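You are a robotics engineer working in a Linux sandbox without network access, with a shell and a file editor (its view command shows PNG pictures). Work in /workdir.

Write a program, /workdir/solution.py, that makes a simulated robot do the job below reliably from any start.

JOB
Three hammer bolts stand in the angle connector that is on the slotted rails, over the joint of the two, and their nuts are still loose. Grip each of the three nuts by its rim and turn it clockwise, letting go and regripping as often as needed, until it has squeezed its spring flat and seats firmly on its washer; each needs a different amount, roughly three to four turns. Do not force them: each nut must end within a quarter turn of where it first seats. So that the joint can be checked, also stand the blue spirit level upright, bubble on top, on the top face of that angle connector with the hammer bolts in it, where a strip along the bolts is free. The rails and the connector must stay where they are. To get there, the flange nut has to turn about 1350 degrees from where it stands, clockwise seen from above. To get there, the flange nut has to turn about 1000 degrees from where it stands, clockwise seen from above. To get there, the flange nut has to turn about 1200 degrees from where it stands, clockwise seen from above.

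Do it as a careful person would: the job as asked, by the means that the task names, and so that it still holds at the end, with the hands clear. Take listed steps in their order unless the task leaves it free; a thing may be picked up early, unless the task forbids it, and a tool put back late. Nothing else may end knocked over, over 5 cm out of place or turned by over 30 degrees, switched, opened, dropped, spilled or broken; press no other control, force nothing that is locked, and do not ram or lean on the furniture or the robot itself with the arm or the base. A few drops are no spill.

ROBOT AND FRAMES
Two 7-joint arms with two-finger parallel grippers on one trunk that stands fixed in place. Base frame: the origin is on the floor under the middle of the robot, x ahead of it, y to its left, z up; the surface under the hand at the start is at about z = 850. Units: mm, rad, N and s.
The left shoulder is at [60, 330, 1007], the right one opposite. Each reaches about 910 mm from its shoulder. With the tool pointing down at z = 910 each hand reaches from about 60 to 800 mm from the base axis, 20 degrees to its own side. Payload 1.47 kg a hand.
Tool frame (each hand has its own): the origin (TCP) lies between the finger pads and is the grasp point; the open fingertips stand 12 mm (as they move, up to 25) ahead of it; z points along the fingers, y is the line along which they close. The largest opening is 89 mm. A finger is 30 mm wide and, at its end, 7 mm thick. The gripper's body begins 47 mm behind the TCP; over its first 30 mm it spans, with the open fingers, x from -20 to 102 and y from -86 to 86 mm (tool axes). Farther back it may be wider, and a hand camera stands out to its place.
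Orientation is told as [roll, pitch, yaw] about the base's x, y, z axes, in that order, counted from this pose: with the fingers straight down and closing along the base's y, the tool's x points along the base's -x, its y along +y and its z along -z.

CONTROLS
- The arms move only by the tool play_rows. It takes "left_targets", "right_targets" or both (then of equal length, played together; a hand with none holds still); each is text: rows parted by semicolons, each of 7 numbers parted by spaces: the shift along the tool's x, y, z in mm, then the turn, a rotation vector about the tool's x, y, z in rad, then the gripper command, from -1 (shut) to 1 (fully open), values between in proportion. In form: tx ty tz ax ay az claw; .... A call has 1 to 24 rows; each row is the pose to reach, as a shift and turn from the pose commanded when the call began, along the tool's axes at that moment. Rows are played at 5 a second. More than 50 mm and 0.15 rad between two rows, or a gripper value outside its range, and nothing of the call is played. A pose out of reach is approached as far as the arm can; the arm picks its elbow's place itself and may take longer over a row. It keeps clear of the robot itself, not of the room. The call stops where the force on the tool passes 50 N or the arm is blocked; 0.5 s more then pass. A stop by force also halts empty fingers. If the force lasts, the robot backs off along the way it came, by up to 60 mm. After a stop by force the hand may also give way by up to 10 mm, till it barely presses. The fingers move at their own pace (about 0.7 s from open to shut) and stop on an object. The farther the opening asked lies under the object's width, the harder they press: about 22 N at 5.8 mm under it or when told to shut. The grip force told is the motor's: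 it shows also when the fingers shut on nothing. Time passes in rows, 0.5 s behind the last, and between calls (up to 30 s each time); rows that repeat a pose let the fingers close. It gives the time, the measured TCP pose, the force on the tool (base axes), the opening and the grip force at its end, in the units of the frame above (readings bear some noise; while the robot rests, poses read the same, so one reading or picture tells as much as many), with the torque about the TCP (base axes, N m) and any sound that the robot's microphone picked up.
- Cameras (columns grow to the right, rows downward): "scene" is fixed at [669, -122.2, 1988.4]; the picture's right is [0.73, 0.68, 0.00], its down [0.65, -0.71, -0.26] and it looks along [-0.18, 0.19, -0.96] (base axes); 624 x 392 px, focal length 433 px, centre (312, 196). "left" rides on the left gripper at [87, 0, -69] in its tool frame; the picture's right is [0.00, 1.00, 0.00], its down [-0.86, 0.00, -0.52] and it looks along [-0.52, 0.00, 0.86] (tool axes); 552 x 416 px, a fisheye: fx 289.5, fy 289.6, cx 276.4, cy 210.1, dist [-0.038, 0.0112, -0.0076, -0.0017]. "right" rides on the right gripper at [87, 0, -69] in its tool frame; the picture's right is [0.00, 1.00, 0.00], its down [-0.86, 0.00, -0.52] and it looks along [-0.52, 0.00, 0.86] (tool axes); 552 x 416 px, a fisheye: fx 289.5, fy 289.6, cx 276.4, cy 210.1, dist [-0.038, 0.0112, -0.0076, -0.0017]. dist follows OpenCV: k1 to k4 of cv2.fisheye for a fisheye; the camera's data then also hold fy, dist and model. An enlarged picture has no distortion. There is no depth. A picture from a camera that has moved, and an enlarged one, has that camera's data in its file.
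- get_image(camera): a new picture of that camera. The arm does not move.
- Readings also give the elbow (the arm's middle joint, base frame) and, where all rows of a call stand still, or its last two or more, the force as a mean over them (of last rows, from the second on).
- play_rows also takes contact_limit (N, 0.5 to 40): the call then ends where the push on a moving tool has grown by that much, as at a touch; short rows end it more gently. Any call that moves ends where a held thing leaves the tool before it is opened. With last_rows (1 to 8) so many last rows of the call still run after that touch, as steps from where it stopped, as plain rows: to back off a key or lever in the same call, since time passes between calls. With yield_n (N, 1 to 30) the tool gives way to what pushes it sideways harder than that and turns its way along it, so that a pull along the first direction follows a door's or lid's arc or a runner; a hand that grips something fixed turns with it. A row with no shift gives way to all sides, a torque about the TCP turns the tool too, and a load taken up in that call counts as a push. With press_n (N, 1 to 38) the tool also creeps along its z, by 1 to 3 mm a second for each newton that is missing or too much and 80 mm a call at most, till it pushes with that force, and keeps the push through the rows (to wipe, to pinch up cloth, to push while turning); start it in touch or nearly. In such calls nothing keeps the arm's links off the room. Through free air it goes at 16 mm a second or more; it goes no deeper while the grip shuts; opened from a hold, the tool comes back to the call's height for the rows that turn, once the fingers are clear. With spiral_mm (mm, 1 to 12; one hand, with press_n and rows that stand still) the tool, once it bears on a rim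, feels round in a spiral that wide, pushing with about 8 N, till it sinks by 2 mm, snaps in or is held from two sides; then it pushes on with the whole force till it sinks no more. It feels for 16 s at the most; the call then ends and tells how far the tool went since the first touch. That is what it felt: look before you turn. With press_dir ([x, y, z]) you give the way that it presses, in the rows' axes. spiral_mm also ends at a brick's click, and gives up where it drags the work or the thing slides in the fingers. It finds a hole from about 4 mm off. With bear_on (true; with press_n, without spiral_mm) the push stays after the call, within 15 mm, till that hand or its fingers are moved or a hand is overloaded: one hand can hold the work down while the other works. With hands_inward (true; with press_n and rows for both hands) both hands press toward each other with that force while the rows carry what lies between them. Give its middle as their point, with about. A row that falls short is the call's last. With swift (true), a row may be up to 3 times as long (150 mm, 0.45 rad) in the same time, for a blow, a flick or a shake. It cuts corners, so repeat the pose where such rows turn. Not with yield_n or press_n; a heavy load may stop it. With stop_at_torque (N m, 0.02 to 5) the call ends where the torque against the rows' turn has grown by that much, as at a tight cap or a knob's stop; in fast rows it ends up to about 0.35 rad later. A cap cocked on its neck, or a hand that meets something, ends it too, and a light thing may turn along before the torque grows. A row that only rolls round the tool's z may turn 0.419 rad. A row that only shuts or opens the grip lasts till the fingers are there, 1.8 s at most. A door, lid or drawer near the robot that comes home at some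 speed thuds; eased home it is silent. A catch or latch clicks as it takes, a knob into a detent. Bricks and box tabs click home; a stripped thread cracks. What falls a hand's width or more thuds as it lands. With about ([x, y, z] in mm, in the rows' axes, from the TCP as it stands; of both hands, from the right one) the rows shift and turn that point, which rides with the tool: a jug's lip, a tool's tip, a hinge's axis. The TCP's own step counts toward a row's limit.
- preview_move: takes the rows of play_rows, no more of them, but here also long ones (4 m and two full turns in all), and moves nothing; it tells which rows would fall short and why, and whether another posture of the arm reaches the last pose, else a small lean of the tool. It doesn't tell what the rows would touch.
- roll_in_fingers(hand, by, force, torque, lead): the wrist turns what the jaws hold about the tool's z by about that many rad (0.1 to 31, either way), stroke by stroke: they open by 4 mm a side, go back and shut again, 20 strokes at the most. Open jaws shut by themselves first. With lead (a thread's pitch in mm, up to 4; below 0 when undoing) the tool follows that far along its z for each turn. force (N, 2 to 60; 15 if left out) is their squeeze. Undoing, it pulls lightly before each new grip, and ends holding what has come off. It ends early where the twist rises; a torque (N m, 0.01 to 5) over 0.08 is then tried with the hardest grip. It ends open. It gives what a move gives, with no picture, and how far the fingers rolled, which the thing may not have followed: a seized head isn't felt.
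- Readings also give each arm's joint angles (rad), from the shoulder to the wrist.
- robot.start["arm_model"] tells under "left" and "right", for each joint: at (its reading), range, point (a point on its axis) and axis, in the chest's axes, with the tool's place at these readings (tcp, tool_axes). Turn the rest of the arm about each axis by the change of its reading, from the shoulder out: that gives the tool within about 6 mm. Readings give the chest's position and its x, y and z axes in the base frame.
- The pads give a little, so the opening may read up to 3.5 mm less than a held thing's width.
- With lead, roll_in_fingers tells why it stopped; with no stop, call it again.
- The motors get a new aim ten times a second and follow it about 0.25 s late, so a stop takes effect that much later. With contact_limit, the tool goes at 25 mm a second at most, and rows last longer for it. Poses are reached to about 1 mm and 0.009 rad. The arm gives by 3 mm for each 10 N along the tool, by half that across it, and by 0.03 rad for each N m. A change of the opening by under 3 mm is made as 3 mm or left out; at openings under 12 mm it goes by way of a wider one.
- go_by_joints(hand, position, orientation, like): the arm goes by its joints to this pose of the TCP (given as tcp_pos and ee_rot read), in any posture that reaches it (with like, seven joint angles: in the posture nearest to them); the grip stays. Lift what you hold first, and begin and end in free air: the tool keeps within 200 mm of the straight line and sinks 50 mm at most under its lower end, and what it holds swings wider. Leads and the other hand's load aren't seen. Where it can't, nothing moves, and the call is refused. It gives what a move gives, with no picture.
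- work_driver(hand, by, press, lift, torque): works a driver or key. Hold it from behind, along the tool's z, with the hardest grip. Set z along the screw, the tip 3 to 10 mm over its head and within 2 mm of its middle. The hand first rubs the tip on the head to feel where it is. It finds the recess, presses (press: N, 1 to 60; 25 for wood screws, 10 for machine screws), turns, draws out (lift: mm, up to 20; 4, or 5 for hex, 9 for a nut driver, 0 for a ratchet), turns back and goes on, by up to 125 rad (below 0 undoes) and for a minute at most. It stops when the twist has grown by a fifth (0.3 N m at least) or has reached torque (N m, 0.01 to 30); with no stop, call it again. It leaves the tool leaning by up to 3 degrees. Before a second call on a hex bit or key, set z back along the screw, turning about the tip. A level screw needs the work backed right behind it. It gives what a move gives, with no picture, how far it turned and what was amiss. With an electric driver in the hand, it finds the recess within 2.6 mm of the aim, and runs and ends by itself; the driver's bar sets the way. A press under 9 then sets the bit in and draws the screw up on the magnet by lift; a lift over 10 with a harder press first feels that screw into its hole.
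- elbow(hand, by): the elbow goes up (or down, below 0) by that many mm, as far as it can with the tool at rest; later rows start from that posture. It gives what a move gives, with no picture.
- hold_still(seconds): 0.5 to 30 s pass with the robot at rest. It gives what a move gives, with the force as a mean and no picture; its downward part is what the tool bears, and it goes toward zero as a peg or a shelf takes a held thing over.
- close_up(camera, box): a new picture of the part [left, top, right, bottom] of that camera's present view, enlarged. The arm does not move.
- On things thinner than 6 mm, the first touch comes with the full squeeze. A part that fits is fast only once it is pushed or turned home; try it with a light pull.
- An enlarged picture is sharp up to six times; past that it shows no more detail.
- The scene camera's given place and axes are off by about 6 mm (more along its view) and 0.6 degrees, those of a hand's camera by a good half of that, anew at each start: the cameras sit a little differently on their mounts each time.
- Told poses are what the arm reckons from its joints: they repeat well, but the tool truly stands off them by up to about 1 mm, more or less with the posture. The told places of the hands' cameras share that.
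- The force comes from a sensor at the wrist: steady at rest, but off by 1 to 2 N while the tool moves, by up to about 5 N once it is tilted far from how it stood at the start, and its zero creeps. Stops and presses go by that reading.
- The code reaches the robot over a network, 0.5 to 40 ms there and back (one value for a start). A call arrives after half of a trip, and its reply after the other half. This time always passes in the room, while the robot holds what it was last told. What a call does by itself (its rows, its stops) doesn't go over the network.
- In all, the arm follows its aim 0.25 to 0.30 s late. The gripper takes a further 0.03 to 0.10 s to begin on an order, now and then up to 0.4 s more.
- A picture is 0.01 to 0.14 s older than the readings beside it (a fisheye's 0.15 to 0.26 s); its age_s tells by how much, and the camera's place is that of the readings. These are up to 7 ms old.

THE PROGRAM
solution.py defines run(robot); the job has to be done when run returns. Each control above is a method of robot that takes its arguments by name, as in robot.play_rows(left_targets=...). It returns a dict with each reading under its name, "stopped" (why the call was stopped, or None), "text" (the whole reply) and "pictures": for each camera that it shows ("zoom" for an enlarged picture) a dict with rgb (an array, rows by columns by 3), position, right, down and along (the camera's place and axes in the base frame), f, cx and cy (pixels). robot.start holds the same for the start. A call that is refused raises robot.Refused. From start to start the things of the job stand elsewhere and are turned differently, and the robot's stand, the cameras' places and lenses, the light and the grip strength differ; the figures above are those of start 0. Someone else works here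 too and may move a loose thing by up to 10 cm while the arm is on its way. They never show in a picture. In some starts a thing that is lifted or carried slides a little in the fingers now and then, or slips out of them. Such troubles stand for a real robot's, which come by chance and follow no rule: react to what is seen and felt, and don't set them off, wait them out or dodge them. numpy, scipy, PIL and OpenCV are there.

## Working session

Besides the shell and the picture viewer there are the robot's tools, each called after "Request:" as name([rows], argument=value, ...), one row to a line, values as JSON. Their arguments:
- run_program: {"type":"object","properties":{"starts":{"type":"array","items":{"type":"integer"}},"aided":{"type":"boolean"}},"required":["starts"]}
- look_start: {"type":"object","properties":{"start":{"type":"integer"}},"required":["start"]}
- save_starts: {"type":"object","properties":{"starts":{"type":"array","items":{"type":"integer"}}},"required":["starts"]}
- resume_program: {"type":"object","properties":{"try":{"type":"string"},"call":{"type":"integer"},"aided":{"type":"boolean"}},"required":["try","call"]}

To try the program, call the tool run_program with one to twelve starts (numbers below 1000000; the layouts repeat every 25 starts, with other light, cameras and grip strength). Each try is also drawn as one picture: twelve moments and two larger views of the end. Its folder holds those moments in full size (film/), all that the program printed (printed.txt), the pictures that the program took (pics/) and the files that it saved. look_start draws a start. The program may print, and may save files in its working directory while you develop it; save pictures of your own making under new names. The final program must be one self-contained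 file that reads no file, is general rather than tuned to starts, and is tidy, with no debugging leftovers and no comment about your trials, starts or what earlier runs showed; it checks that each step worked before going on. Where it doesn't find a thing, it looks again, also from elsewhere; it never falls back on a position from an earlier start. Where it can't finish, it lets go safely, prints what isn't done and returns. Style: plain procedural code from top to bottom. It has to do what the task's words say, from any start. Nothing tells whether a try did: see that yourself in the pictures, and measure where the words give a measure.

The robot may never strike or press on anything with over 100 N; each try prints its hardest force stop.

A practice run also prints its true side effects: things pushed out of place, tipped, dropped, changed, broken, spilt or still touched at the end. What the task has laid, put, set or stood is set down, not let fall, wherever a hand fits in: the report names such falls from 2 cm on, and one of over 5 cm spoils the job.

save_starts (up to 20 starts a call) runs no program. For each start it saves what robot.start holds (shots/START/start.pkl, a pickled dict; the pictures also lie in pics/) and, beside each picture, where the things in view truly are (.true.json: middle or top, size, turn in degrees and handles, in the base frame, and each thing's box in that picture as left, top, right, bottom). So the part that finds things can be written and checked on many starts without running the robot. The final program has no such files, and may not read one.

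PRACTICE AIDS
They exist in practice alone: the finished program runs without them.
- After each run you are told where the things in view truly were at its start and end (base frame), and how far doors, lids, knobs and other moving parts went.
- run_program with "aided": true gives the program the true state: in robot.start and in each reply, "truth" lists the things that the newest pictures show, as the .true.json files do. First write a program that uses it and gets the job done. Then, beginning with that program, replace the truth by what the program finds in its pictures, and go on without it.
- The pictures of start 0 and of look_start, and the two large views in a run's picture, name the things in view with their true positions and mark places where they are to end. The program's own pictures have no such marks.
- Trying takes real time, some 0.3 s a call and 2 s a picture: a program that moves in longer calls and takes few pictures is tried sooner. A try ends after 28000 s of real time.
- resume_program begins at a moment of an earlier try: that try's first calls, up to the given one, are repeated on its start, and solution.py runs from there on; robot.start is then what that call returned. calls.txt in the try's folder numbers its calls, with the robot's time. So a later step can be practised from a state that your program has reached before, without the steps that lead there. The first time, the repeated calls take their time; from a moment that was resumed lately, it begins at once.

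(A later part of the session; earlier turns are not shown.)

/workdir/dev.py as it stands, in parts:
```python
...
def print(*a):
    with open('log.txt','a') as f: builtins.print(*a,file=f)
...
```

Request:
run_program(starts=[634,635,636,637,638,639,640,641,642,643,644,645])

```text
start 634: the program ran to its end; ended at 306 s after 185 calls; force stops 0; side effects: none; picture: runs/036_start634/film.png
truly, at the start (base frame, mm): flange nut middle [453.0, -52.0, 975.0], turned to 700.0 degrees (shut 0.0, open 2051.0); flange nut middle [451.0, 48.0, 974.0], turned to 1050.0 degrees (shut 0.0, open 2051.0); flange nut middle [450.0, 148.0, 975.0], turned to 850.0 degrees (shut 0.0, open 2051.0); spirit level middle [601.0, -37.0, 876.0], turned 87.0 degrees; angle connector middle [434.0, 123.0, 916.0], turned 90.0 degrees; sprung washer middle [453.0, -52.0, 961.0], slid to 8.0 (shut 0.0, open 18.0); hammer bolt middle [453.0, -52.0, 965.0], turned 91.0 degrees; sprung washer middle [451.0, 48.0, 961.0], slid to 8.0 (shut 0.0, open 18.0); hammer bolt middle [451.0, 48.0, 965.0], turned 91.0 degrees; sprung washer middle [450.0, 148.0, 961.0], slid to 8.0 (shut 0.0, open 18.0); hammer bolt middle [450.0, 148.0, 965.0], turned 90.0 degrees; slotted rail middle [455.0, -192.0, 900.0], turned 91.0 degrees
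truly, at the end (base frame, mm): flange nut middle [453.0, -52.0, 969.0], turned to 2055.7 degrees (shut 0.0, open 2051.0); flange nut middle [451.0, 48.0, 969.0], turned to 2054.8 degrees (shut 0.0, open 2051.0); flange nut middle [450.0, 148.0, 969.0], turned to 2057.1 degrees (shut 0.0, open 2051.0); spirit level middle [412.0, 123.0, 984.0], turned 91.0 degrees; angle connector middle [434.0, 123.0, 916.0], turned 90.0 degrees; slotted rail middle [450.0, 391.0, 900.0], turned 90.0 degrees; direction switch middle [567.0, -523.0, 1013.0], slid to 5.0 (shut -5.0, open 5.0); impact wrench middle [577.0, -529.0, 993.0], turned -95.0 degrees; pack release key middle [522.0, -524.0, 921.0], slid to -0.0 (shut 0.0, open 4.0); sprung washer middle [450.0, 148.0, 961.0], slid to 7.9 (shut 0.0, open 18.0); hammer bolt middle [450.0, 148.0, 965.0], turned 86.0 degrees; slotted rail middle [455.0, -192.0, 900.0], turned 91.0 degrees
truly, parts that move: flange nut turns from 0 (shut) to 2051 (open) degrees: 700 at the start, 700 to 700 on the way, 700 at the end; flange nut turns from 0 (shut) to 2051 (open) degrees: 1050 at the start, 1050 to 1050.1 on the way, 1050.1 at the end; flange nut turns from 0 (shut) to 2051 (open) degrees: 850 at the start, 844.9 to 850 on the way, 844.9 at the end; sprung washer slides from 0 (shut) to 18 (open) mm: 8 at the start, -0 to 8 on the way, 7.9 at the end; direction switch slides from -5 (shut) to 5 (open) mm: 5 at the start, 5 to 5 on the way, 5 at the end; pack release key slides from 0 (shut) to 4 (open) mm: -0 at the start, -0 to -0 on the way, -0 at the end; wrench trigger slides from 0 (shut) to 8 (open) mm: -0 at the start, -0 to -0 on the way, -0 at the end; flange nut turns from 0 (shut) to 3703 (open) degrees: -0 at the start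, -0 to -0 on the way, -0 at the end
The nuts are seated and the level stands on the connector.

start 635: the program ran to its end; ended at 327 s after 198 calls; force stops 0; side effects: none; picture: runs/036_start635/film.png
truly, at the start (base frame, mm): flange nut middle [503.0, -102.0, 975.0], turned to 700.0 degrees (shut 0.0, open 2051.0); flange nut middle [501.0, -2.0, 974.0], turned to 1050.0 degrees (shut 0.0, open 2051.0); flange nut middle [500.0, 98.0, 975.0], turned to 850.0 degrees (shut 0.0, open 2051.0); spirit level middle [780.0, 131.0, 876.0], turned -37.0 degrees; angle connector middle [484.0, 73.0, 916.0], turned 90.0 degrees; sprung washer middle [503.0, -102.0, 961.0], slid to 8.0 (shut 0.0, open 18.0); hammer bolt middle [503.0, -102.0, 965.0], turned 91.0 degrees; sprung washer middle [501.0, -2.0, 961.0], slid to 8.0 (shut 0.0, open 18.0); hammer bolt middle [501.0, -2.0, 965.0], turned 91.0 degrees; slotted rail middle [505.0, -242.0, 900.0], turned 91.0 degrees; sprung washer middle [500.0, 98.0, 961.0], slid to 8.0 (shut 0.0, open 18.0); hammer bolt middle [500.0, 98.0, 965.0], turned 90.0 degrees
truly, at the end (base frame, mm): flange nut middle [503.0, -102.0, 969.0], turned to 2055.4 degrees (shut 0.0, open 2051.0); flange nut middle [501.0, -2.0, 969.0], turned to 2054.3 degrees (shut 0.0, open 2051.0); flange nut middle [500.0, 98.0, 969.0], turned to 2055.8 degrees (shut 0.0, open 2051.0); spirit level middle [463.0, 73.0, 984.0], turned -89.0 degrees; angle connector middle [484.0, 73.0, 916.0], turned 90.0 degrees; slotted rail middle [500.0, 341.0, 900.0], turned 90.0 degrees; slotted rail middle [505.0, -242.0, 900.0], turned 91.0 degrees; direction switch middle [617.0, -573.0, 1013.0], slid to 5.0 (shut -5.0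, open 5.0)
truly, parts that move: flange nut turns from 0 (shut) to 2051 (open) degrees: 700 at the start, 700 to 700 on the way, 700 at the end; flange nut turns from 0 (shut) to 2051 (open) degrees: 1050 at the start, 1050 to 1050.4 on the way, 1050.4 at the end; flange nut turns from 0 (shut) to 2051 (open) degrees: 850 at the start, 847 to 850 on the way, 847 at the end; sprung washer slides from 0 (shut) to 18 (open) mm: 8 at the start, -0 to 8 on the way, 7.9 at the end; direction switch slides from -5 (shut) to 5 (open) mm: 5 at the start, 5 to 5 on the way, 5 at the end; flange nut turns from 0 (shut) to 3703 (open) degrees: -0 at the start, -0 to -0 on the way, -0 at the end; flange nut turns from 0 (shut) to 2051 (open) degrees: 879.8 at the start, 879.8 to 879.9 on the way, 879.9 at the end; flange nut turns from 0 (shut) to 2051 (open) degrees: 1060.2 at the start, 1060.2 to 1060.6 on the way, 1060.6 at the end
The nuts are seated and the level stands on the connector.

start 636: the program ran to its end; ended at 368 s after 218 calls; force stops 0; side effects: none; picture: runs/036_start636/film.png
truly, at the start (base frame, mm): flange nut middle [453.0, -152.0, 975.0], turned to 700.0 degrees (shut 0.0, open 2051.0); flange nut middle [451.0, -52.0, 974.0], turned to 1050.0 degrees (shut 0.0, open 2051.0); flange nut middle [450.0, 48.0, 975.0], turned to 850.0 degrees (shut 0.0, open 2051.0); spirit level middle [770.0, -134.0, 876.0], turned -154.0 degrees; angle connector middle [434.0, 23.0, 916.0], turned 90.0 degrees; sprung washer middle [450.0, 48.0, 961.0], slid to 8.0 (shut 0.0, open 18.0); hammer bolt middle [450.0, 48.0, 965.0], turned 90.0 degrees; sprung washer middle [451.0, -52.0, 961.0], slid to 8.0 (shut 0.0, open 18.0);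 hammer bolt middle [451.0, -52.0, 965.0], turned 91.0 degrees; slotted rail middle [450.0, 291.0, 900.0], turned 90.0 degrees; sprung washer middle [453.0, -152.0, 961.0], slid to 8.0 (shut 0.0, open 18.0); hammer bolt middle [453.0, -152.0, 965.0], turned 91.0 degrees
truly, at the end (base frame, mm): flange nut middle [453.0, -151.0, 969.0], turned to 2057.1 degrees (shut 0.0, open 2051.0); flange nut middle [451.0, -51.0, 969.0], turned to 2055.3 degrees (shut 0.0, open 2051.0); flange nut middle [450.0, 49.0, 969.0], turned to 2057.1 degrees (shut 0.0, open 2051.0); spirit level middle [414.0, 23.0, 984.0], turned -88.0 degrees; angle connector middle [434.0, 24.0, 916.0], turned 90.0 degrees; slotted rail middle [450.0, 292.0, 900.0], turned 90.0 degrees; slotted rail middle [455.0, -292.0, 900.0], turned 91.0 degrees; sprung washer middle [453.0, -151.0, 961.0], slid to 7.9 (shut 0.0, open 18.0); hammer bolt middle [453.0, -151.0, 965.0], turned 87.0 degrees; direction switch middle [567.0, -623.0, 1013.0], slid to 5.0 (shut -5.0, open 5.0); impact wrench middle [577.0, -629.0, 993.0], turned -95.0 degrees
truly, parts that move: flange nut turns from 0 (shut) to 2051 (open) degrees: 700 at the start, 700 to 700 on the way, 700 at the end; flange nut turns from 0 (shut) to 2051 (open) degrees: 1050 at the start, 1050 to 1050 on the way, 1050 at the end; flange nut turns from 0 (shut) to 2051 (open) degrees: 850 at the start, 850 to 850 on the way, 850 at the end; sprung washer slides from 0 (shut) to 18 (open) mm: 8 at the start, -0 to 8 on the way, 7.9 at the end; direction switch slides from -5 (shut) to 5 (open) mm: 5 at the start, 5 to 5 on the way, 5 at the end; flange nut turns from 0 (shut) to 3703 (open) degrees: -0 at the start, -0 to -0 on the way, -0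 at the end; pack release key slides from 0 (shut) to 4 (open) mm: -0 at the start, -0 to -0 on the way, -0 at the end; flange nut turns from 0 (shut) to 2051 (open) degrees: 700.4 at the start, 700.4 to 700.4 on the way, 700.4 at the end
The nuts are seated and the level stands on the connector.

start 637: the program ran to its end; ended at 341 s after 201 calls; force stops 0; side effects: none; picture: runs/036_start637/film.png
truly, at the start (base frame, mm): flange nut middle [453.0, -52.0, 975.0], turned to 700.0 degrees (shut 0.0, open 2051.0); flange nut middle [451.0, 48.0, 974.0], turned to 1050.0 degrees (shut 0.0, open 2051.0); flange nut middle [450.0, 148.0, 975.0], turned to 850.0 degrees (shut 0.0, open 2051.0); spirit level middle [761.0, 126.0, 876.0], turned -157.0 degrees; angle connector middle [434.0, 123.0, 916.0], turned 90.0 degrees; sprung washer middle [453.0, -52.0, 961.0], slid to 8.0 (shut 0.0, open 18.0); hammer bolt middle [453.0, -52.0, 965.0], turned 91.0 degrees; sprung washer middle [450.0, 148.0, 961.0], slid to 8.0 (shut 0.0, open 18.0); hammer bolt middle [450.0, 148.0, 965.0], turned 90.0 degrees; sprung washer middle [451.0, 48.0, 961.0], slid to 8.0 (shut 0.0, open 18.0); hammer bolt middle [451.0, 48.0, 965.0], turned 91.0 degrees; slotted rail middle [455.0, -192.0, 900.0], turned 91.0 degrees; slotted rail middle [450.0, 391.0, 900.0], turned 90.0 degrees
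truly, at the end (base frame, mm): flange nut middle [453.0, -52.0, 969.0], turned to 2056.0 degrees (shut 0.0, open 2051.0); flange nut middle [451.0, 48.0, 969.0], turned to 2057.1 degrees (shut 0.0, open 2051.0); flange nut middle [450.0, 148.0, 969.0], turned to 2054.4 degrees (shut 0.0, open 2051.0); spirit level middle [415.0, 121.0, 984.0], turned -89.0 degrees; angle connector middle [434.0, 123.0, 916.0], turned 90.0 degrees; slotted rail middle [450.0, 391.0, 900.0], turned 90.0 degrees; direction switch middle [566.0, -523.0, 1013.0], slid to 5.0 (shut -5.0, open 5.0); impact wrench middle [577.0, -529.0, 993.0], turned -95.0 degrees; pack release key middle [522.0, -524.0, 921.0], slid to -0.0 (shut 0.0, open 4.0); sprung washer middle [450.0, 148.0, 961.0], slid to 7.9 (shut 0.0, open 18.0); hammer bolt middle [450.0, 148.0, 965.0], turned 86.0 degrees; slotted rail middle [455.0, -192.0, 900.0], turned 91.0 degrees
truly, parts that move: flange nut turns from 0 (shut) to 2051 (open) degrees: 700 at the start, 700 to 700 on the way, 700 at the end; flange nut turns from 0 (shut) to 2051 (open) degrees: 1050 at the start, 1050 to 1061.7 on the way, 1061.7 at the end; flange nut turns from 0 (shut) to 2051 (open) degrees: 850 at the start, 843.8 to 850 on the way, 843.8 at the end; sprung washer slides from 0 (shut) to 18 (open) mm: 8 at the start, -0 to 8 on the way, 7.9 at the end; direction switch slides from -5 (shut) to 5 (open) mm: 5 at the start, 5 to 5 on the way, 5 at the end; pack release key slides from 0 (shut) to 4 (open) mm: -0 at the start, -0 to -0 on the way, -0 at the end; wrench trigger slides from 0 (shut) to 8 (open) mm: -0 at the start, -0 to -0 on the way, -0 at the end; flange nut turns from 0 (shut) to 3703 (open) degrees: -0 at the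 start, -0 to -0 on the way, -0 at the end
The nuts are seated and the level stands on the connector.

start 638: the program ran to its end; ended at 343 s after 211 calls; force stops 0; side effects: none; picture: runs/036_start638/film.png
truly, at the start (base frame, mm): flange nut middle [403.0, -52.0, 975.0], turned to 700.0 degrees (shut 0.0, open 2051.0); flange nut middle [401.0, 48.0, 974.0], turned to 1050.0 degrees (shut 0.0, open 2051.0); flange nut middle [400.0, 148.0, 975.0], turned to 850.0 degrees (shut 0.0, open 2051.0); spirit level middle [599.0, 272.0, 876.0], turned -64.0 degrees; angle connector middle [384.0, 123.0, 916.0], turned 90.0 degrees; sprung washer middle [403.0, -52.0, 961.0], slid to 8.0 (shut 0.0, open 18.0); hammer bolt middle [403.0, -52.0, 965.0], turned 91.0 degrees; sprung washer middle [401.0, 48.0, 961.0], slid to 8.0 (shut 0.0, open 18.0); hammer bolt middle [401.0, 48.0, 965.0], turned 91.0 degrees; sprung washer middle [400.0, 148.0, 961.0], slid to 8.0 (shut 0.0, open 18.0); hammer bolt middle [400.0, 148.0, 965.0], turned 90.0 degrees; slotted rail middle [405.0, -192.0, 900.0], turned 91.0 degrees; slotted rail middle [400.0, 391.0, 900.0], turned 90.0 degrees
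truly, at the end (base frame, mm): flange nut middle [403.0, -52.0, 969.0], turned to 2057.1 degrees (shut 0.0, open 2051.0); flange nut middle [401.0, 48.0, 969.0], turned to 2054.1 degrees (shut 0.0, open 2051.0); flange nut middle [400.0, 148.0, 969.0], turned to 2054.4 degrees (shut 0.0, open 2051.0); spirit level middle [363.0, 122.0, 984.0], turned -89.0 degrees; angle connector middle [384.0, 123.0, 916.0], turned 90.0 degrees; direction switch middle [516.0, -523.0, 1013.0], slid to 5.0 (shut -5.0, open 5.0); slotted rail middle [400.0, 391.0, 900.0], turned 90.0 degrees; impact wrench middle [527.0, -529.0, 993.0], turned -95.0 degrees; pack release key middle [472.0, -524.0, 921.0], slid to -0.0 (shut 0.0, open 4.0); sprung washer middle [400.0, 148.0, 961.0], slid to 7.9 (shut 0.0, open 18.0); hammer bolt middle [400.0, 148.0, 965.0], turned 86.0 degrees; slotted rail middle [405.0, -192.0, 900.0], turned 91.0 degrees; deep socket middle [639.0, -539.0, 1045.0], turned to -0.0 degrees (shut 0.0, open 360.0); battery pack middle [524.0, -529.0, 888.0], turned -95.0 degrees
truly, parts that move: flange nut turns from 0 (shut) to 2051 (open) degrees: 700 at the start, 700 to 700 on the way, 700 at the end; flange nut turns from 0 (shut) to 2051 (open) degrees: 1050 at the start, 1050 to 1050 on the way, 1050 at the end; flange nut turns from 0 (shut) to 2051 (open) degrees: 850 at the start, 847.8 to 850 on the way, 847.8 at the end; sprung washer slides from 0 (shut) to 18 (open) mm: 8 at the start, -0 to 8 on the way, 7.9 at the end; direction switch slides from -5 (shut) to 5 (open) mm: 5 at the start, 5 to 5 on the way, 5 at the end; wrench trigger slides from 0 (shut) to 8 (open) mm: -0 at the start, -0 to -0 on the way, -0 at the end; pack release key slides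 from 0 (shut) to 4 (open) mm: -0 at the start, -0 to -0 on the way, -0 at the end; deep socket turns from 0 (shut) to 360 (open) degrees: -0 at the start, -0 to -0 on the way, -0 at the end
The nuts are seated and the level stands on the connector.

start 639: the program ran to its end; ended at 329 s after 201 calls; force stops 0; side effects: none; picture: runs/036_start639/film.png
truly, at the start (base frame, mm): flange nut middle [403.0, -2.0, 975.0], turned to 700.0 degrees (shut 0.0, open 2051.0); flange nut middle [401.0, 98.0, 974.0], turned to 1050.0 degrees (shut 0.0, open 2051.0); flange nut middle [400.0, 198.0, 975.0], turned to 850.0 degrees (shut 0.0, open 2051.0); spirit level middle [808.0, 191.0, 876.0], turned -63.0 degrees; angle connector middle [384.0, 173.0, 916.0], turned 90.0 degrees; sprung washer middle [403.0, -2.0, 961.0], slid to 8.0 (shut 0.0, open 18.0); hammer bolt middle [403.0, -2.0, 965.0], turned 91.0 degrees; sprung washer middle [401.0, 98.0, 961.0], slid to 8.0 (shut 0.0, open 18.0); hammer bolt middle [401.0, 98.0, 965.0], turned 91.0 degrees; sprung washer middle [400.0, 198.0, 961.0], slid to 8.0 (shut 0.0, open 18.0); hammer bolt middle [400.0, 198.0, 965.0], turned 90.0 degrees; slotted rail middle [405.0, -142.0, 900.0], turned 91.0 degrees; slotted rail middle [400.0, 441.0, 900.0], turned 90.0 degrees
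truly, at the end (base frame, mm): flange nut middle [403.0, -2.0, 969.0], turned to 2055.9 degrees (shut 0.0, open 2051.0); flange nut middle [401.0, 98.0, 969.0], turned to 2054.8 degrees (shut 0.0, open 2051.0); flange nut middle [400.0, 198.0, 969.0], turned to 2054.5 degrees (shut 0.0, open 2051.0); spirit level middle [365.0, 172.0, 984.0], turned -89.0 degrees; angle connector middle [384.0, 173.0, 916.0], turned 90.0 degrees; direction switch middle [516.0, -473.0, 1013.0], slid to 5.0 (shut -5.0, open 5.0); impact wrench middle [527.0, -479.0, 993.0], turned -95.0 degrees; slotted rail middle [400.0, 441.0, 900.0], turned 90.0 degrees; sprung washer middle [400.0, 198.0, 961.0], slid to 7.9 (shut 0.0, open 18.0); hammer bolt middle [400.0, 198.0, 965.0], turned 86.0 degrees; pack release key middle [472.0, -474.0, 921.0], slid to -0.0 (shut 0.0, open 4.0); deep socket middle [639.0, -489.0, 1045.0], turned to -0.0 degrees (shut 0.0, open 360.0); sprung washer middle [401.0, 98.0, 961.0], slid to 7.9 (shut 0.0, open 18.0); battery pack middle [524.0, -479.0, 888.0], turned -95.0 degrees; hammer bolt middle [401.0, 98.0, 965.0], turned 88.0 degrees
truly, parts that move: flange nut turns from 0 (shut) to 2051 (open) degrees: 700 at the start, 700 to 700 on the way, 700 at the end; flange nut turns from 0 (shut) to 2051 (open) degrees: 1050 at the start, 1050 to 1057.4 on the way, 1057.4 at the end; flange nut turns from 0 (shut) to 2051 (open) degrees: 850 at the start, 839.8 to 850 on the way, 839.8 at the end; sprung washer slides from 0 (shut) to 18 (open) mm: 8 at the start, -0 to 8 on the way, 7.9 at the end; direction switch slides from -5 (shut) to 5 (open) mm: 5 at the start, 5 to 5 on the way, 5 at the end; wrench trigger slides from 0 (shut) to 8 (open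) mm: -0 at the start, -0 to -0 on the way, -0 at the end; pack release key slides from 0 (shut) to 4 (open) mm: -0 at the start, -0 to -0 on the way, -0 at the end; deep socket turns from 0 (shut) to 360 (open) degrees: -0 at the start, -0 to -0 on the way, -0 at the end
The nuts are seated and the level stands on the connector.

start 640: the program ran to its end; ended at 335 s after 199 calls; force stops 0; side effects: none; picture: runs/036_start640/film.png
truly, at the start (base frame, mm): flange nut middle [453.0, -102.0, 975.0], turned to 700.0 degrees (shut 0.0, open 2051.0); flange nut middle [451.0, -2.0, 974.0], turned to 1050.0 degrees (shut 0.0, open 2051.0); flange nut middle [450.0, 98.0, 975.0], turned to 850.0 degrees (shut 0.0, open 2051.0); spirit level middle [785.0, 121.0, 876.0], turned -162.0 degrees; angle connector middle [434.0, 73.0, 916.0], turned 90.0 degrees; sprung washer middle [450.0, 98.0, 961.0], slid to 8.0 (shut 0.0, open 18.0); hammer bolt middle [450.0, 98.0, 965.0], turned 90.0 degrees; sprung washer middle [453.0, -102.0, 961.0], slid to 8.0 (shut 0.0, open 18.0); hammer bolt middle [453.0, -102.0, 965.0], turned 91.0 degrees; sprung washer middle [451.0, -2.0, 961.0], slid to 8.0 (shut 0.0, open 18.0); hammer bolt middle [451.0, -2.0, 965.0], turned 91.0 degrees; slotted rail middle [455.0, -242.0, 900.0], turned 91.0 degrees
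truly, at the end (base frame, mm): flange nut middle [453.0, -102.0, 969.0], turned to 2054.3 degrees (shut 0.0, open 2051.0); flange nut middle [451.0, -2.0, 969.0], turned to 2054.4 degrees (shut 0.0, open 2051.0); flange nut middle [450.0, 98.0, 969.0], turned to 2055.2 degrees (shut 0.0, open 2051.0); spirit level middle [413.0, 74.0, 984.0], turned -89.0 degrees; angle connector middle [434.0, 73.0, 916.0], turned 90.0 degrees; slotted rail middle [450.0, 341.0, 900.0], turned 90.0 degrees; direction switch middle [566.0, -573.0, 1013.0], slid to 5.0 (shut -5.0, open 5.0); impact wrench middle [577.0, -579.0, 993.0], turned -95.0 degrees; slotted rail middle [455.0, -242.0, 900.0], turned 91.0 degrees; pack release key middle [522.0, -574.0, 921.0], slid to -0.0 (shut 0.0, open 4.0)
truly, parts that move: flange nut turns from 0 (shut) to 2051 (open) degrees: 700 at the start, 700 to 700 on the way, 700 at the end; flange nut turns from 0 (shut) to 2051 (open) degrees: 1050 at the start, 1047.3 to 1050 on the way, 1047.3 at the end; flange nut turns from 0 (shut) to 2051 (open) degrees: 850 at the start, 849.9 to 850 on the way, 849.9 at the end; sprung washer slides from 0 (shut) to 18 (open) mm: 8 at the start, 7.8 to 8 on the way, 7.9 at the end; direction switch slides from -5 (shut) to 5 (open) mm: 5 at the start, 5 to 5 on the way, 5 at the end; pack release key slides from 0 (shut) to 4 (open) mm: -0 at the start, -0 to -0 on the way, -0 at the end; wrench trigger slides from 0 (shut) to 8 (open) mm: -0 at the start, -0 to -0 on the way, -0 at the end; flange nut turns from 0 (shut) to 3703 (open) degrees: -0 at the start, -0 to -0 on the way, -0 at the end
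The nuts are seated and the level stands on the connector.

start 641: the program ran to its end; ended at 334 s after 200 calls; force stops 0; side effects: none; picture: runs/036_start641/film.png
truly, at the start (base frame, mm): flange nut middle [503.0, -2.0, 975.0], turned to 700.0 degrees (shut 0.0, open 2051.0); flange nut middle [501.0, 98.0, 974.0], turned to 1050.0 degrees (shut 0.0, open 2051.0); flange nut middle [500.0, 198.0, 975.0], turned to 850.0 degrees (shut 0.0, open 2051.0); spirit level middle [823.0, 169.0, 876.0], turned -31.0 degrees; angle connector middle [484.0, 173.0, 916.0], turned 90.0 degrees; sprung washer middle [503.0, -2.0, 961.0], slid to 8.0 (shut 0.0, open 18.0); hammer bolt middle [503.0, -2.0, 965.0], turned 91.0 degrees; sprung washer middle [501.0, 98.0, 961.0], slid to 8.0 (shut 0.0, open 18.0); hammer bolt middle [501.0, 98.0, 965.0], turned 91.0 degrees; slotted rail middle [505.0, -142.0, 900.0], turned 91.0 degrees; sprung washer middle [500.0, 198.0, 961.0], slid to 8.0 (shut 0.0, open 18.0); hammer bolt middle [500.0, 198.0, 965.0], turned 90.0 degrees
truly, at the end (base frame, mm): flange nut middle [503.0, -2.0, 969.0], turned to 2055.7 degrees (shut 0.0, open 2051.0); flange nut middle [501.0, 98.0, 969.0], turned to 2055.4 degrees (shut 0.0, open 2051.0); flange nut middle [500.0, 198.0, 969.0], turned to 2054.9 degrees (shut 0.0, open 2051.0); spirit level middle [463.0, 173.0, 984.0], turned -89.0 degrees; angle connector middle [484.0, 173.0, 916.0], turned 90.0 degrees; slotted rail middle [500.0, 441.0, 900.0], turned 90.0 degrees; sprung washer middle [500.0, 198.0, 961.0], slid to 7.9 (shut 0.0, open 18.0); direction switch middle [616.0, -473.0, 1013.0], slid to 5.0 (shut -5.0, open 5.0); hammer bolt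 middle [500.0, 198.0, 965.0], turned 87.0 degrees; impact wrench middle [627.0, -479.0, 993.0], turned -95.0 degrees; pack release key middle [572.0, -474.0, 921.0], slid to -0.0 (shut 0.0, open 4.0)
truly, parts that move: flange nut turns from 0 (shut) to 2051 (open) degrees: 700 at the start, 700 to 700 on the way, 700 at the end; flange nut turns from 0 (shut) to 2051 (open) degrees: 1050 at the start, 1050 to 1052.1 on the way, 1052.1 at the end; flange nut turns from 0 (shut) to 2051 (open) degrees: 850 at the start, 850 to 850 on the way, 850 at the end; sprung washer slides from 0 (shut) to 18 (open) mm: 8 at the start, -0 to 8 on the way, 7.9 at the end; direction switch slides from -5 (shut) to 5 (open) mm: 5 at the start, 5 to 5 on the way, 5 at the end; pack release key slides from 0 (shut) to 4 (open) mm: -0 at the start, -0 to -0 on the way, -0 at the end; flange nut turns from 0 (shut) to 3703 (open) degrees: -0 at the start, -0 to -0 on the way, -0 at the end; flange nut turns from 0 (shut) to 2051 (open) degrees: 700.1 at the start, 700.1 to 700.1 on the way, 700.1 at the end
The nuts are seated and the level stands on the connector.

start 642: the program ran to its end; ended at 326 s after 200 calls; force stops 0; side effects: none; picture: runs/036_start642/film.png
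truly, at the start (base frame, mm): flange nut middle [453.0, -2.0, 975.0], turned to 700.0 degrees (shut 0.0, open 2051.0); flange nut middle [451.0, 98.0, 974.0], turned to 1050.0 degrees (shut 0.0, open 2051.0); flange nut middle [450.0, 198.0, 975.0], turned to 850.0 degrees (shut 0.0, open 2051.0); spirit level middle [795.0, 216.0, 876.0], turned 146.0 degrees; angle connector middle [434.0, 173.0, 916.0], turned 90.0 degrees; sprung washer middle [453.0, -2.0, 961.0], slid to 8.0 (shut 0.0, open 18.0); hammer bolt middle [453.0, -2.0, 965.0], turned 91.0 degrees; sprung washer middle [450.0, 198.0, 961.0], slid to 8.0 (shut 0.0, open 18.0); hammer bolt middle [450.0, 198.0, 965.0], turned 90.0 degrees; sprung washer middle [451.0, 98.0, 961.0], slid to 8.0 (shut 0.0, open 18.0); slotted rail middle [455.0, -142.0, 900.0], turned 91.0 degrees; hammer bolt middle [451.0, 98.0, 965.0], turned 91.0 degrees; slotted rail middle [450.0, 441.0, 900.0], turned 90.0 degrees
truly, at the end (base frame, mm): flange nut middle [453.0, -2.0, 969.0], turned to 2055.1 degrees (shut 0.0, open 2051.0); flange nut middle [451.0, 98.0, 969.0], turned to 2055.2 degrees (shut 0.0, open 2051.0); flange nut middle [450.0, 198.0, 969.0], turned to 2054.8 degrees (shut 0.0, open 2051.0); spirit level middle [414.0, 176.0, 984.0], turned 91.0 degrees; angle connector middle [434.0, 173.0, 916.0], turned 90.0 degrees; slotted rail middle [450.0, 441.0, 900.0], turned 90.0 degrees; direction switch middle [567.0, -473.0, 1013.0], slid to 5.0 (shut -5.0, open 5.0); impact wrench middle [577.0, -479.0, 993.0], turned -95.0 degrees; sprung washer middle [450.0, 198.0, 961.0], slid to 7.9 (shut 0.0, open 18.0); hammer bolt middle [450.0, 198.0, 965.0], turned 87.0 degrees; pack release key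 middle [522.0, -474.0, 921.0], slid to -0.0 (shut 0.0, open 4.0)
truly, parts that move: flange nut turns from 0 (shut) to 2051 (open) degrees: 700 at the start, 700 to 700 on the way, 700 at the end; flange nut turns from 0 (shut) to 2051 (open) degrees: 1050 at the start, 1050 to 1057.3 on the way, 1057.3 at the end; flange nut turns from 0 (shut) to 2051 (open) degrees: 850 at the start, 849.4 to 850 on the way, 849.4 at the end; sprung washer slides from 0 (shut) to 18 (open) mm: 8 at the start, -0 to 8 on the way, 7.9 at the end; direction switch slides from -5 (shut) to 5 (open) mm: 5 at the start, 5 to 5 on the way, 5 at the end; pack release key slides from 0 (shut) to 4 (open) mm: -0 at the start, -0 to -0 on the way, -0 at the end; wrench trigger slides from 0 (shut) to 8 (open) mm: -0 at the start, -0 to -0 on the way, -0 at the end; flange nut turns from 0 (shut) to 3703 (open) degrees: -0 at the start, -0 to -0 on the way, -0 at the end
The nuts are seated and the level stands on the connector.

start 643: the program ran to its end; ended at 345 s after 200 calls; force stops 0; side effects: none; picture: runs/036_start643/film.png
truly, at the start (base frame, mm): flange nut middle [453.0, -52.0, 975.0], turned to 700.0 degrees (shut 0.0, open 2051.0); flange nut middle [451.0, 48.0, 974.0], turned to 1050.0 degrees (shut 0.0, open 2051.0); flange nut middle [450.0, 148.0, 975.0], turned to 850.0 degrees (shut 0.0, open 2051.0); spirit level middle [769.0, 115.0, 876.0], turned -51.0 degrees; angle connector middle [434.0, 123.0, 916.0], turned 90.0 degrees; sprung washer middle [450.0, 148.0, 961.0], slid to 8.0 (shut 0.0, open 18.0); hammer bolt middle [450.0, 148.0, 965.0], turned 90.0 degrees; sprung washer middle [451.0, 48.0, 961.0], slid to 8.0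 (shut 0.0, open 18.0); hammer bolt middle [451.0, 48.0, 965.0], turned 91.0 degrees; sprung washer middle [453.0, -52.0, 961.0], slid to 8.0 (shut 0.0, open 18.0); hammer bolt middle [453.0, -52.0, 965.0], turned 91.0 degrees; slotted rail middle [450.0, 391.0, 900.0], turned 90.0 degrees; slotted rail middle [455.0, -192.0, 900.0], turned 91.0 degrees
truly, at the end (base frame, mm): flange nut middle [453.0, -52.0, 969.0], turned to 2057.1 degrees (shut 0.0, open 2051.0); flange nut middle [451.0, 48.0, 969.0], turned to 2057.0 degrees (shut 0.0, open 2051.0); flange nut middle [449.0, 148.0, 969.0], turned to 2057.1 degrees (shut 0.0, open 2051.0); spirit level middle [414.0, 123.0, 984.0], turned -89.0 degrees; angle connector middle [434.0, 123.0, 916.0], turned 90.0 degrees; slotted rail middle [450.0, 391.0, 900.0], turned 90.0 degrees; direction switch middle [567.0, -523.0, 1013.0], slid to 5.0 (shut -5.0, open 5.0); impact wrench middle [577.0, -529.0, 993.0], turned -95.0 degrees; pack release key middle [522.0, -524.0, 921.0], slid to -0.0 (shut 0.0, open 4.0); sprung washer middle [449.0, 148.0, 961.0], slid to 7.9 (shut 0.0, open 18.0); hammer bolt middle [449.0, 148.0, 965.0], turned 88.0 degrees; slotted rail middle [455.0, -192.0, 900.0], turned 91.0 degrees
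truly, parts that move: flange nut turns from 0 (shut) to 2051 (open) degrees: 700 at the start, 700 to 700.2 on the way, 700.2 at the end; flange nut turns from 0 (shut) to 2051 (open) degrees: 1050 at the start, 1050 to 1059.1 on the way, 1059.1 at the end; flange nut turns from 0 (shut) to 2051 (open) degrees: 850 at the start, 846 to 850 on the way, 846 at the end; sprung washer slides from 0 (shut) to 18 (open) mm: 8 at the start, -0 to 8 on the way, 7.9 at the end; direction switch slides from -5 (shut) to 5 (open) mm: 5 at the start, 5 to 5 on the way, 5 at the end; pack release key slides from 0 (shut) to 4 (open) mm: -0 at the start, -0 to -0 on the way, -0 at the end; wrench trigger slides from 0 (shut) to 8 (open) mm: -0 at the start, -0 to -0 on the way, -0 at the end; flange nut turns from 0 (shut) to 3703 (open) degrees: -0 at the start, -0 to -0 on the way, -0 at the end
The nuts are seated and the level stands on the connector.

start 644: the program ran to its end; ended at 334 s after 198 calls; force stops 0; side effects: none; picture: runs/036_start644/film.png
truly, at the start (base frame, mm): flange nut middle [453.0, -102.0, 975.0], turned to 700.0 degrees (shut 0.0, open 2051.0); flange nut middle [451.0, -2.0, 974.0], turned to 1050.0 degrees (shut 0.0, open 2051.0); flange nut middle [450.0, 98.0, 975.0], turned to 850.0 degrees (shut 0.0, open 2051.0); spirit level middle [796.0, 33.0, 876.0], turned 141.0 degrees; angle connector middle [434.0, 73.0, 916.0], turned 90.0 degrees; sprung washer middle [450.0, 98.0, 961.0], slid to 8.0 (shut 0.0, open 18.0); hammer bolt middle [450.0, 98.0, 965.0], turned 90.0 degrees; sprung washer middle [453.0, -102.0, 961.0], slid to 8.0 (shut 0.0, open 18.0); hammer bolt middle [453.0, -102.0, 965.0],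 turned 91.0 degrees; sprung washer middle [451.0, -2.0, 961.0], slid to 8.0 (shut 0.0, open 18.0); hammer bolt middle [451.0, -2.0, 965.0], turned 91.0 degrees; slotted rail middle [455.0, -242.0, 900.0], turned 91.0 degrees
truly, at the end (base frame, mm): flange nut middle [453.0, -103.0, 969.0], turned to 2055.0 degrees (shut 0.0, open 2051.0); flange nut middle [451.0, -3.0, 969.0], turned to 2054.8 degrees (shut 0.0, open 2051.0); flange nut middle [451.0, 97.0, 969.0], turned to 2054.4 degrees (shut 0.0, open 2051.0); spirit level middle [413.0, 69.0, 984.0], turned 91.0 degrees; angle connector middle [435.0, 73.0, 916.0], turned 90.0 degrees; slotted rail middle [450.0, 341.0, 900.0], turned 90.0 degrees; direction switch middle [566.0, -573.0, 1013.0], slid to 5.0 (shut -5.0, open 5.0); impact wrench middle [577.0, -579.0, 993.0], turned -95.0 degrees; slotted rail middle [455.0, -242.0, 900.0], turned 91.0 degrees; pack release key middle [522.0, -574.0, 921.0], slid to -0.0 (shut 0.0, open 4.0)
truly, parts that move: flange nut turns from 0 (shut) to 2051 (open) degrees: 700 at the start, 700 to 700 on the way, 700 at the end; flange nut turns from 0 (shut) to 2051 (open) degrees: 1050 at the start, 1050 to 1050 on the way, 1050 at the end; flange nut turns from 0 (shut) to 2051 (open) degrees: 850 at the start, 842.5 to 850 on the way, 842.5 at the end; sprung washer slides from 0 (shut) to 18 (open) mm: 8 at the start, 7.9 to 8 on the way, 7.9 at the end; direction switch slides from -5 (shut) to 5 (open) mm: 5 at the start, 5 to 5 on the way, 5 at the end; pack release key slides from 0 (shut) to 4 (open) mm: -0 at the start, -0 to -0 on the way, -0 at the end; wrench trigger slides from 0 (shut) to 8 (open) mm: -0 at the start, -0 to -0 on the way, -0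 at the end; flange nut turns from 0 (shut) to 3703 (open) degrees: -0 at the start, -0 to -0 on the way, -0 at the end
The nuts are seated and the level stands on the connector.

start 645: the program ran to its end; ended at 314 s after 190 calls; force stops 0; side effects: none; picture: runs/036_start645/film.png
truly, at the start (base frame, mm): flange nut middle [453.0, -52.0, 975.0], turned to 700.0 degrees (shut 0.0, open 2051.0); flange nut middle [451.0, 48.0, 974.0], turned to 1050.0 degrees (shut 0.0, open 2051.0); flange nut middle [450.0, 148.0, 975.0], turned to 850.0 degrees (shut 0.0, open 2051.0); spirit level middle [727.0, 218.0, 876.0], turned -117.0 degrees; angle connector middle [434.0, 123.0, 916.0], turned 90.0 degrees; sprung washer middle [453.0, -52.0, 961.0], slid to 8.0 (shut 0.0, open 18.0); hammer bolt middle [453.0, -52.0, 965.0], turned 91.0 degrees; sprung washer middle [451.0, 48.0, 961.0], slid to 8.0 (shut 0.0, open 18.0); hammer bolt middle [451.0, 48.0, 965.0], turned 91.0 degrees; sprung washer middle [450.0, 148.0, 961.0], slid to 8.0 (shut 0.0, open 18.0); hammer bolt middle [450.0, 148.0, 965.0], turned 90.0 degrees; slotted rail middle [455.0, -192.0, 900.0], turned 91.0 degrees
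truly, at the end (base frame, mm): flange nut middle [453.0, -52.0, 969.0], turned to 2055.5 degrees (shut 0.0, open 2051.0); flange nut middle [451.0, 48.0, 969.0], turned to 2055.0 degrees (shut 0.0, open 2051.0); flange nut middle [450.0, 149.0, 969.0], turned to 2054.6 degrees (shut 0.0, open 2051.0); spirit level middle [413.0, 122.0, 984.0], turned -89.0 degrees; angle connector middle [434.0, 123.0, 916.0], turned 90.0 degrees; slotted rail middle [450.0, 391.0, 900.0], turned 90.0 degrees; direction switch middle [567.0, -523.0, 1013.0], slid to 5.0 (shut -5.0, open 5.0); impact wrench middle [577.0, -529.0, 993.0], turned -95.0 degrees; pack release key middle [522.0, -524.0, 921.0], slid to -0.0 (shut 0.0, open 4.0); sprung washer middle [450.0, 149.0, 961.0], slid to 7.9 (shut 0.0, open 18.0); hammer bolt middle [450.0, 149.0, 965.0], turned 86.0 degrees; slotted rail middle [455.0, -192.0, 900.0], turned 91.0 degrees
truly, parts that move: flange nut turns from 0 (shut) to 2051 (open) degrees: 700 at the start, 700 to 700 on the way, 700 at the end; flange nut turns from 0 (shut) to 2051 (open) degrees: 1050 at the start, 1050 to 1050.6 on the way, 1050.6 at the end; flange nut turns from 0 (shut) to 2051 (open) degrees: 850 at the start, 844.3 to 850 on the way, 844.3 at the end; sprung washer slides from 0 (shut) to 18 (open) mm: 8 at the start, -0 to 8 on the way, 7.9 at the end; direction switch slides from -5 (shut) to 5 (open) mm: 5 at the start, 5 to 5 on the way, 5 at the end; pack release key slides from 0 (shut) to 4 (open) mm: -0 at the start, -0 to -0 on the way, -0 at the end; wrench trigger slides from 0 (shut) to 8 (open) mm: -0 at the start, -0 to -0 on the way, -0 at the end; flange nut turns from 0 (shut) to 3703 (open) degrees: -0 at the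 start, -0 to -0 on the way, -0 at the end
The nuts are seated and the level stands on the connector.
```

```bash
cd /workdir && cp solution.py good_036.py && for d in runs/036_*; do echo "$d holds=$(grep -c hold_still $d/calls.txt) images=$(grep -c get_image $d/calls.txt)"; done
```

```text
runs/036_start634 holds=1 images=12
runs/036_start635 holds=2 images=14
runs/036_start636 holds=3 images=16
runs/036_start637 holds=2 images=14
runs/036_start638 holds=4 images=16
runs/036_start639 holds=2 images=14
runs/036_start640 holds=1 images=14
runs/036_start641 holds=2 images=14
runs/036_start642 holds=2 images=14
runs/036_start643 holds=2 images=14
runs/036_start644 holds=1 images=14
runs/036_start645 holds=2 images=13
```

View /workdir/runs/036_start636/film.png

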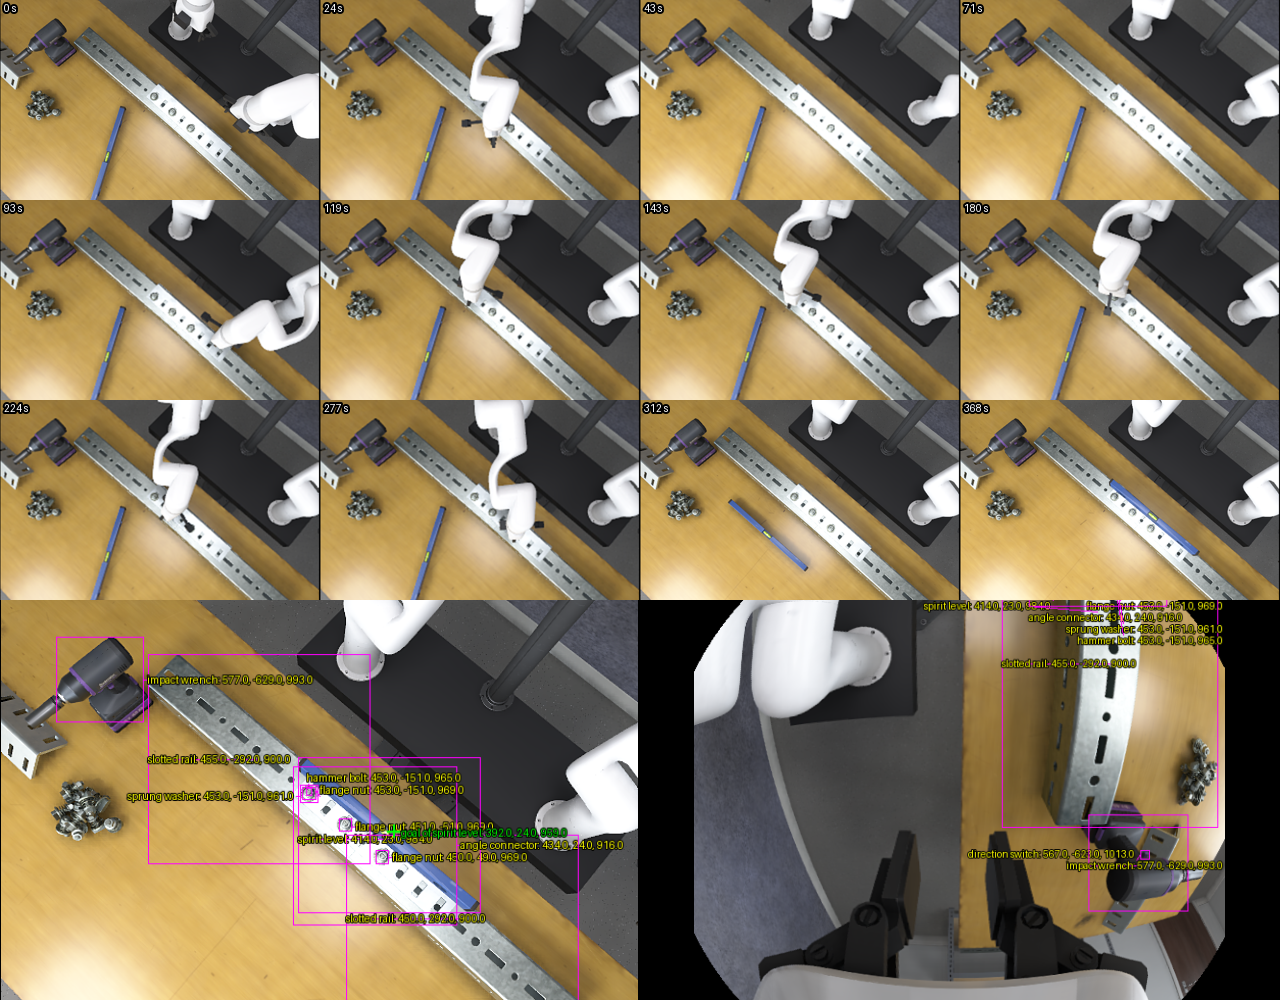

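```bash
cd /workdir && for s in 636 638; do echo == $s; awk '$2>235{printf "%s:%s ", $2, substr($4,1,4)}' runs/036_start$s/calls.txt | sed -E 's/:play//g'; echo; ls runs/036_start$s/pics | grep png | tail -8 | tr '\n' ' '; echo; done; python - <<'EOF'
from PIL import Image
import glob
W=Image.new('RGB',(4*400,2*260))
for r,s in enumerate((636,638)):
    f=sorted(glob.glob(f'runs/036_start{s}/pics/*scene.png'))[-4:]
    print(f)
    for c,p in enumerate(f): W.paste(Image.open(p).resize((400,252)),(c*400,r*260))
W.save('extra_rounds.png')
EOF
```

```text
== 636
235.6 236.9 239.0 240.4 242.6 243.8 245.9 247.3 249.5 250.7 252.9 254.2 256.4 257.4 259.6 261.0 263.1 264.1 266.3 267.7 269.8 270.8 273.0 274.0 276.1 277.1 279.3 280.6 281.8 282.7 284.5 285.8 286.7 289.7 289.8:get_ 293.1 293.2:get_ 294.4 295.9 298.4 299.2 303.2 304.3 306.3 307.3 308.6 311.5 311.6:get_ 314.5 314.5:get_ 315.9 317.3 318.4 321.1 321.8 322.8 323.8:hold 324.6 325.3 326.8 327.8:hold 328.7 331.7 331.7:get_ 334.7 334.7:get_ 336.2 337.4 338.7 341.3 342.6 343.5 344.6:hold 345.4 346.1 347.9 350.4 353.6 355.6 356.7 358.1 358.9 361.8 365.2 365.2:get_ 367.7 
033_left.png 201_scene.png 203_right.png 215_scene.png 217_right.png 232_scene.png 234_right.png 254_left.png 
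== 638
236.0 236.9 239.2 240.2 242.4 243.6 245.7 247.1 249.3 250.2 252.4 253.4 255.5 256.7 258.7 260.0 261.2 262.4 264.5 265.8 266.8 268.9 268.9:get_ 272.1 272.1:get_ 273.3 274.5 275.8 278.4 279.1 280.0 281.0:hold 282.5 283.3 285.0 286.7 287.7:hold 289.8 289.9:get_ 292.8 292.8:get_ 294.0 299.5 301.8 303.7 304.9 308.6 308.6:get_ 312.4 312.4:get_ 313.8 314.9 316.3 318.9 320.6 321.4 322.4:hold 323.2 323.9 325.5 328.2 331.4 333.8 334.8 336.0 336.9 339.2 339.2:get_ 342.0 343.0:hold 
030_right.png 196_scene.png 198_left.png 213_scene.png 215_left.png 223_scene.png 225_left.png 244_left.png 
['runs/036_start636/pics/000_scene.png', 'runs/036_start636/pics/201_scene.png', 'runs/036_start636/pics/215_scene.png', 'runs/036_start636/pics/232_scene.png']
['runs/036_start638/pics/000_scene.png', 'runs/036_start638/pics/196_scene.png', 'runs/036_start638/pics/213_scene.png', 'runs/036_start638/pics/223_scene.png']
```

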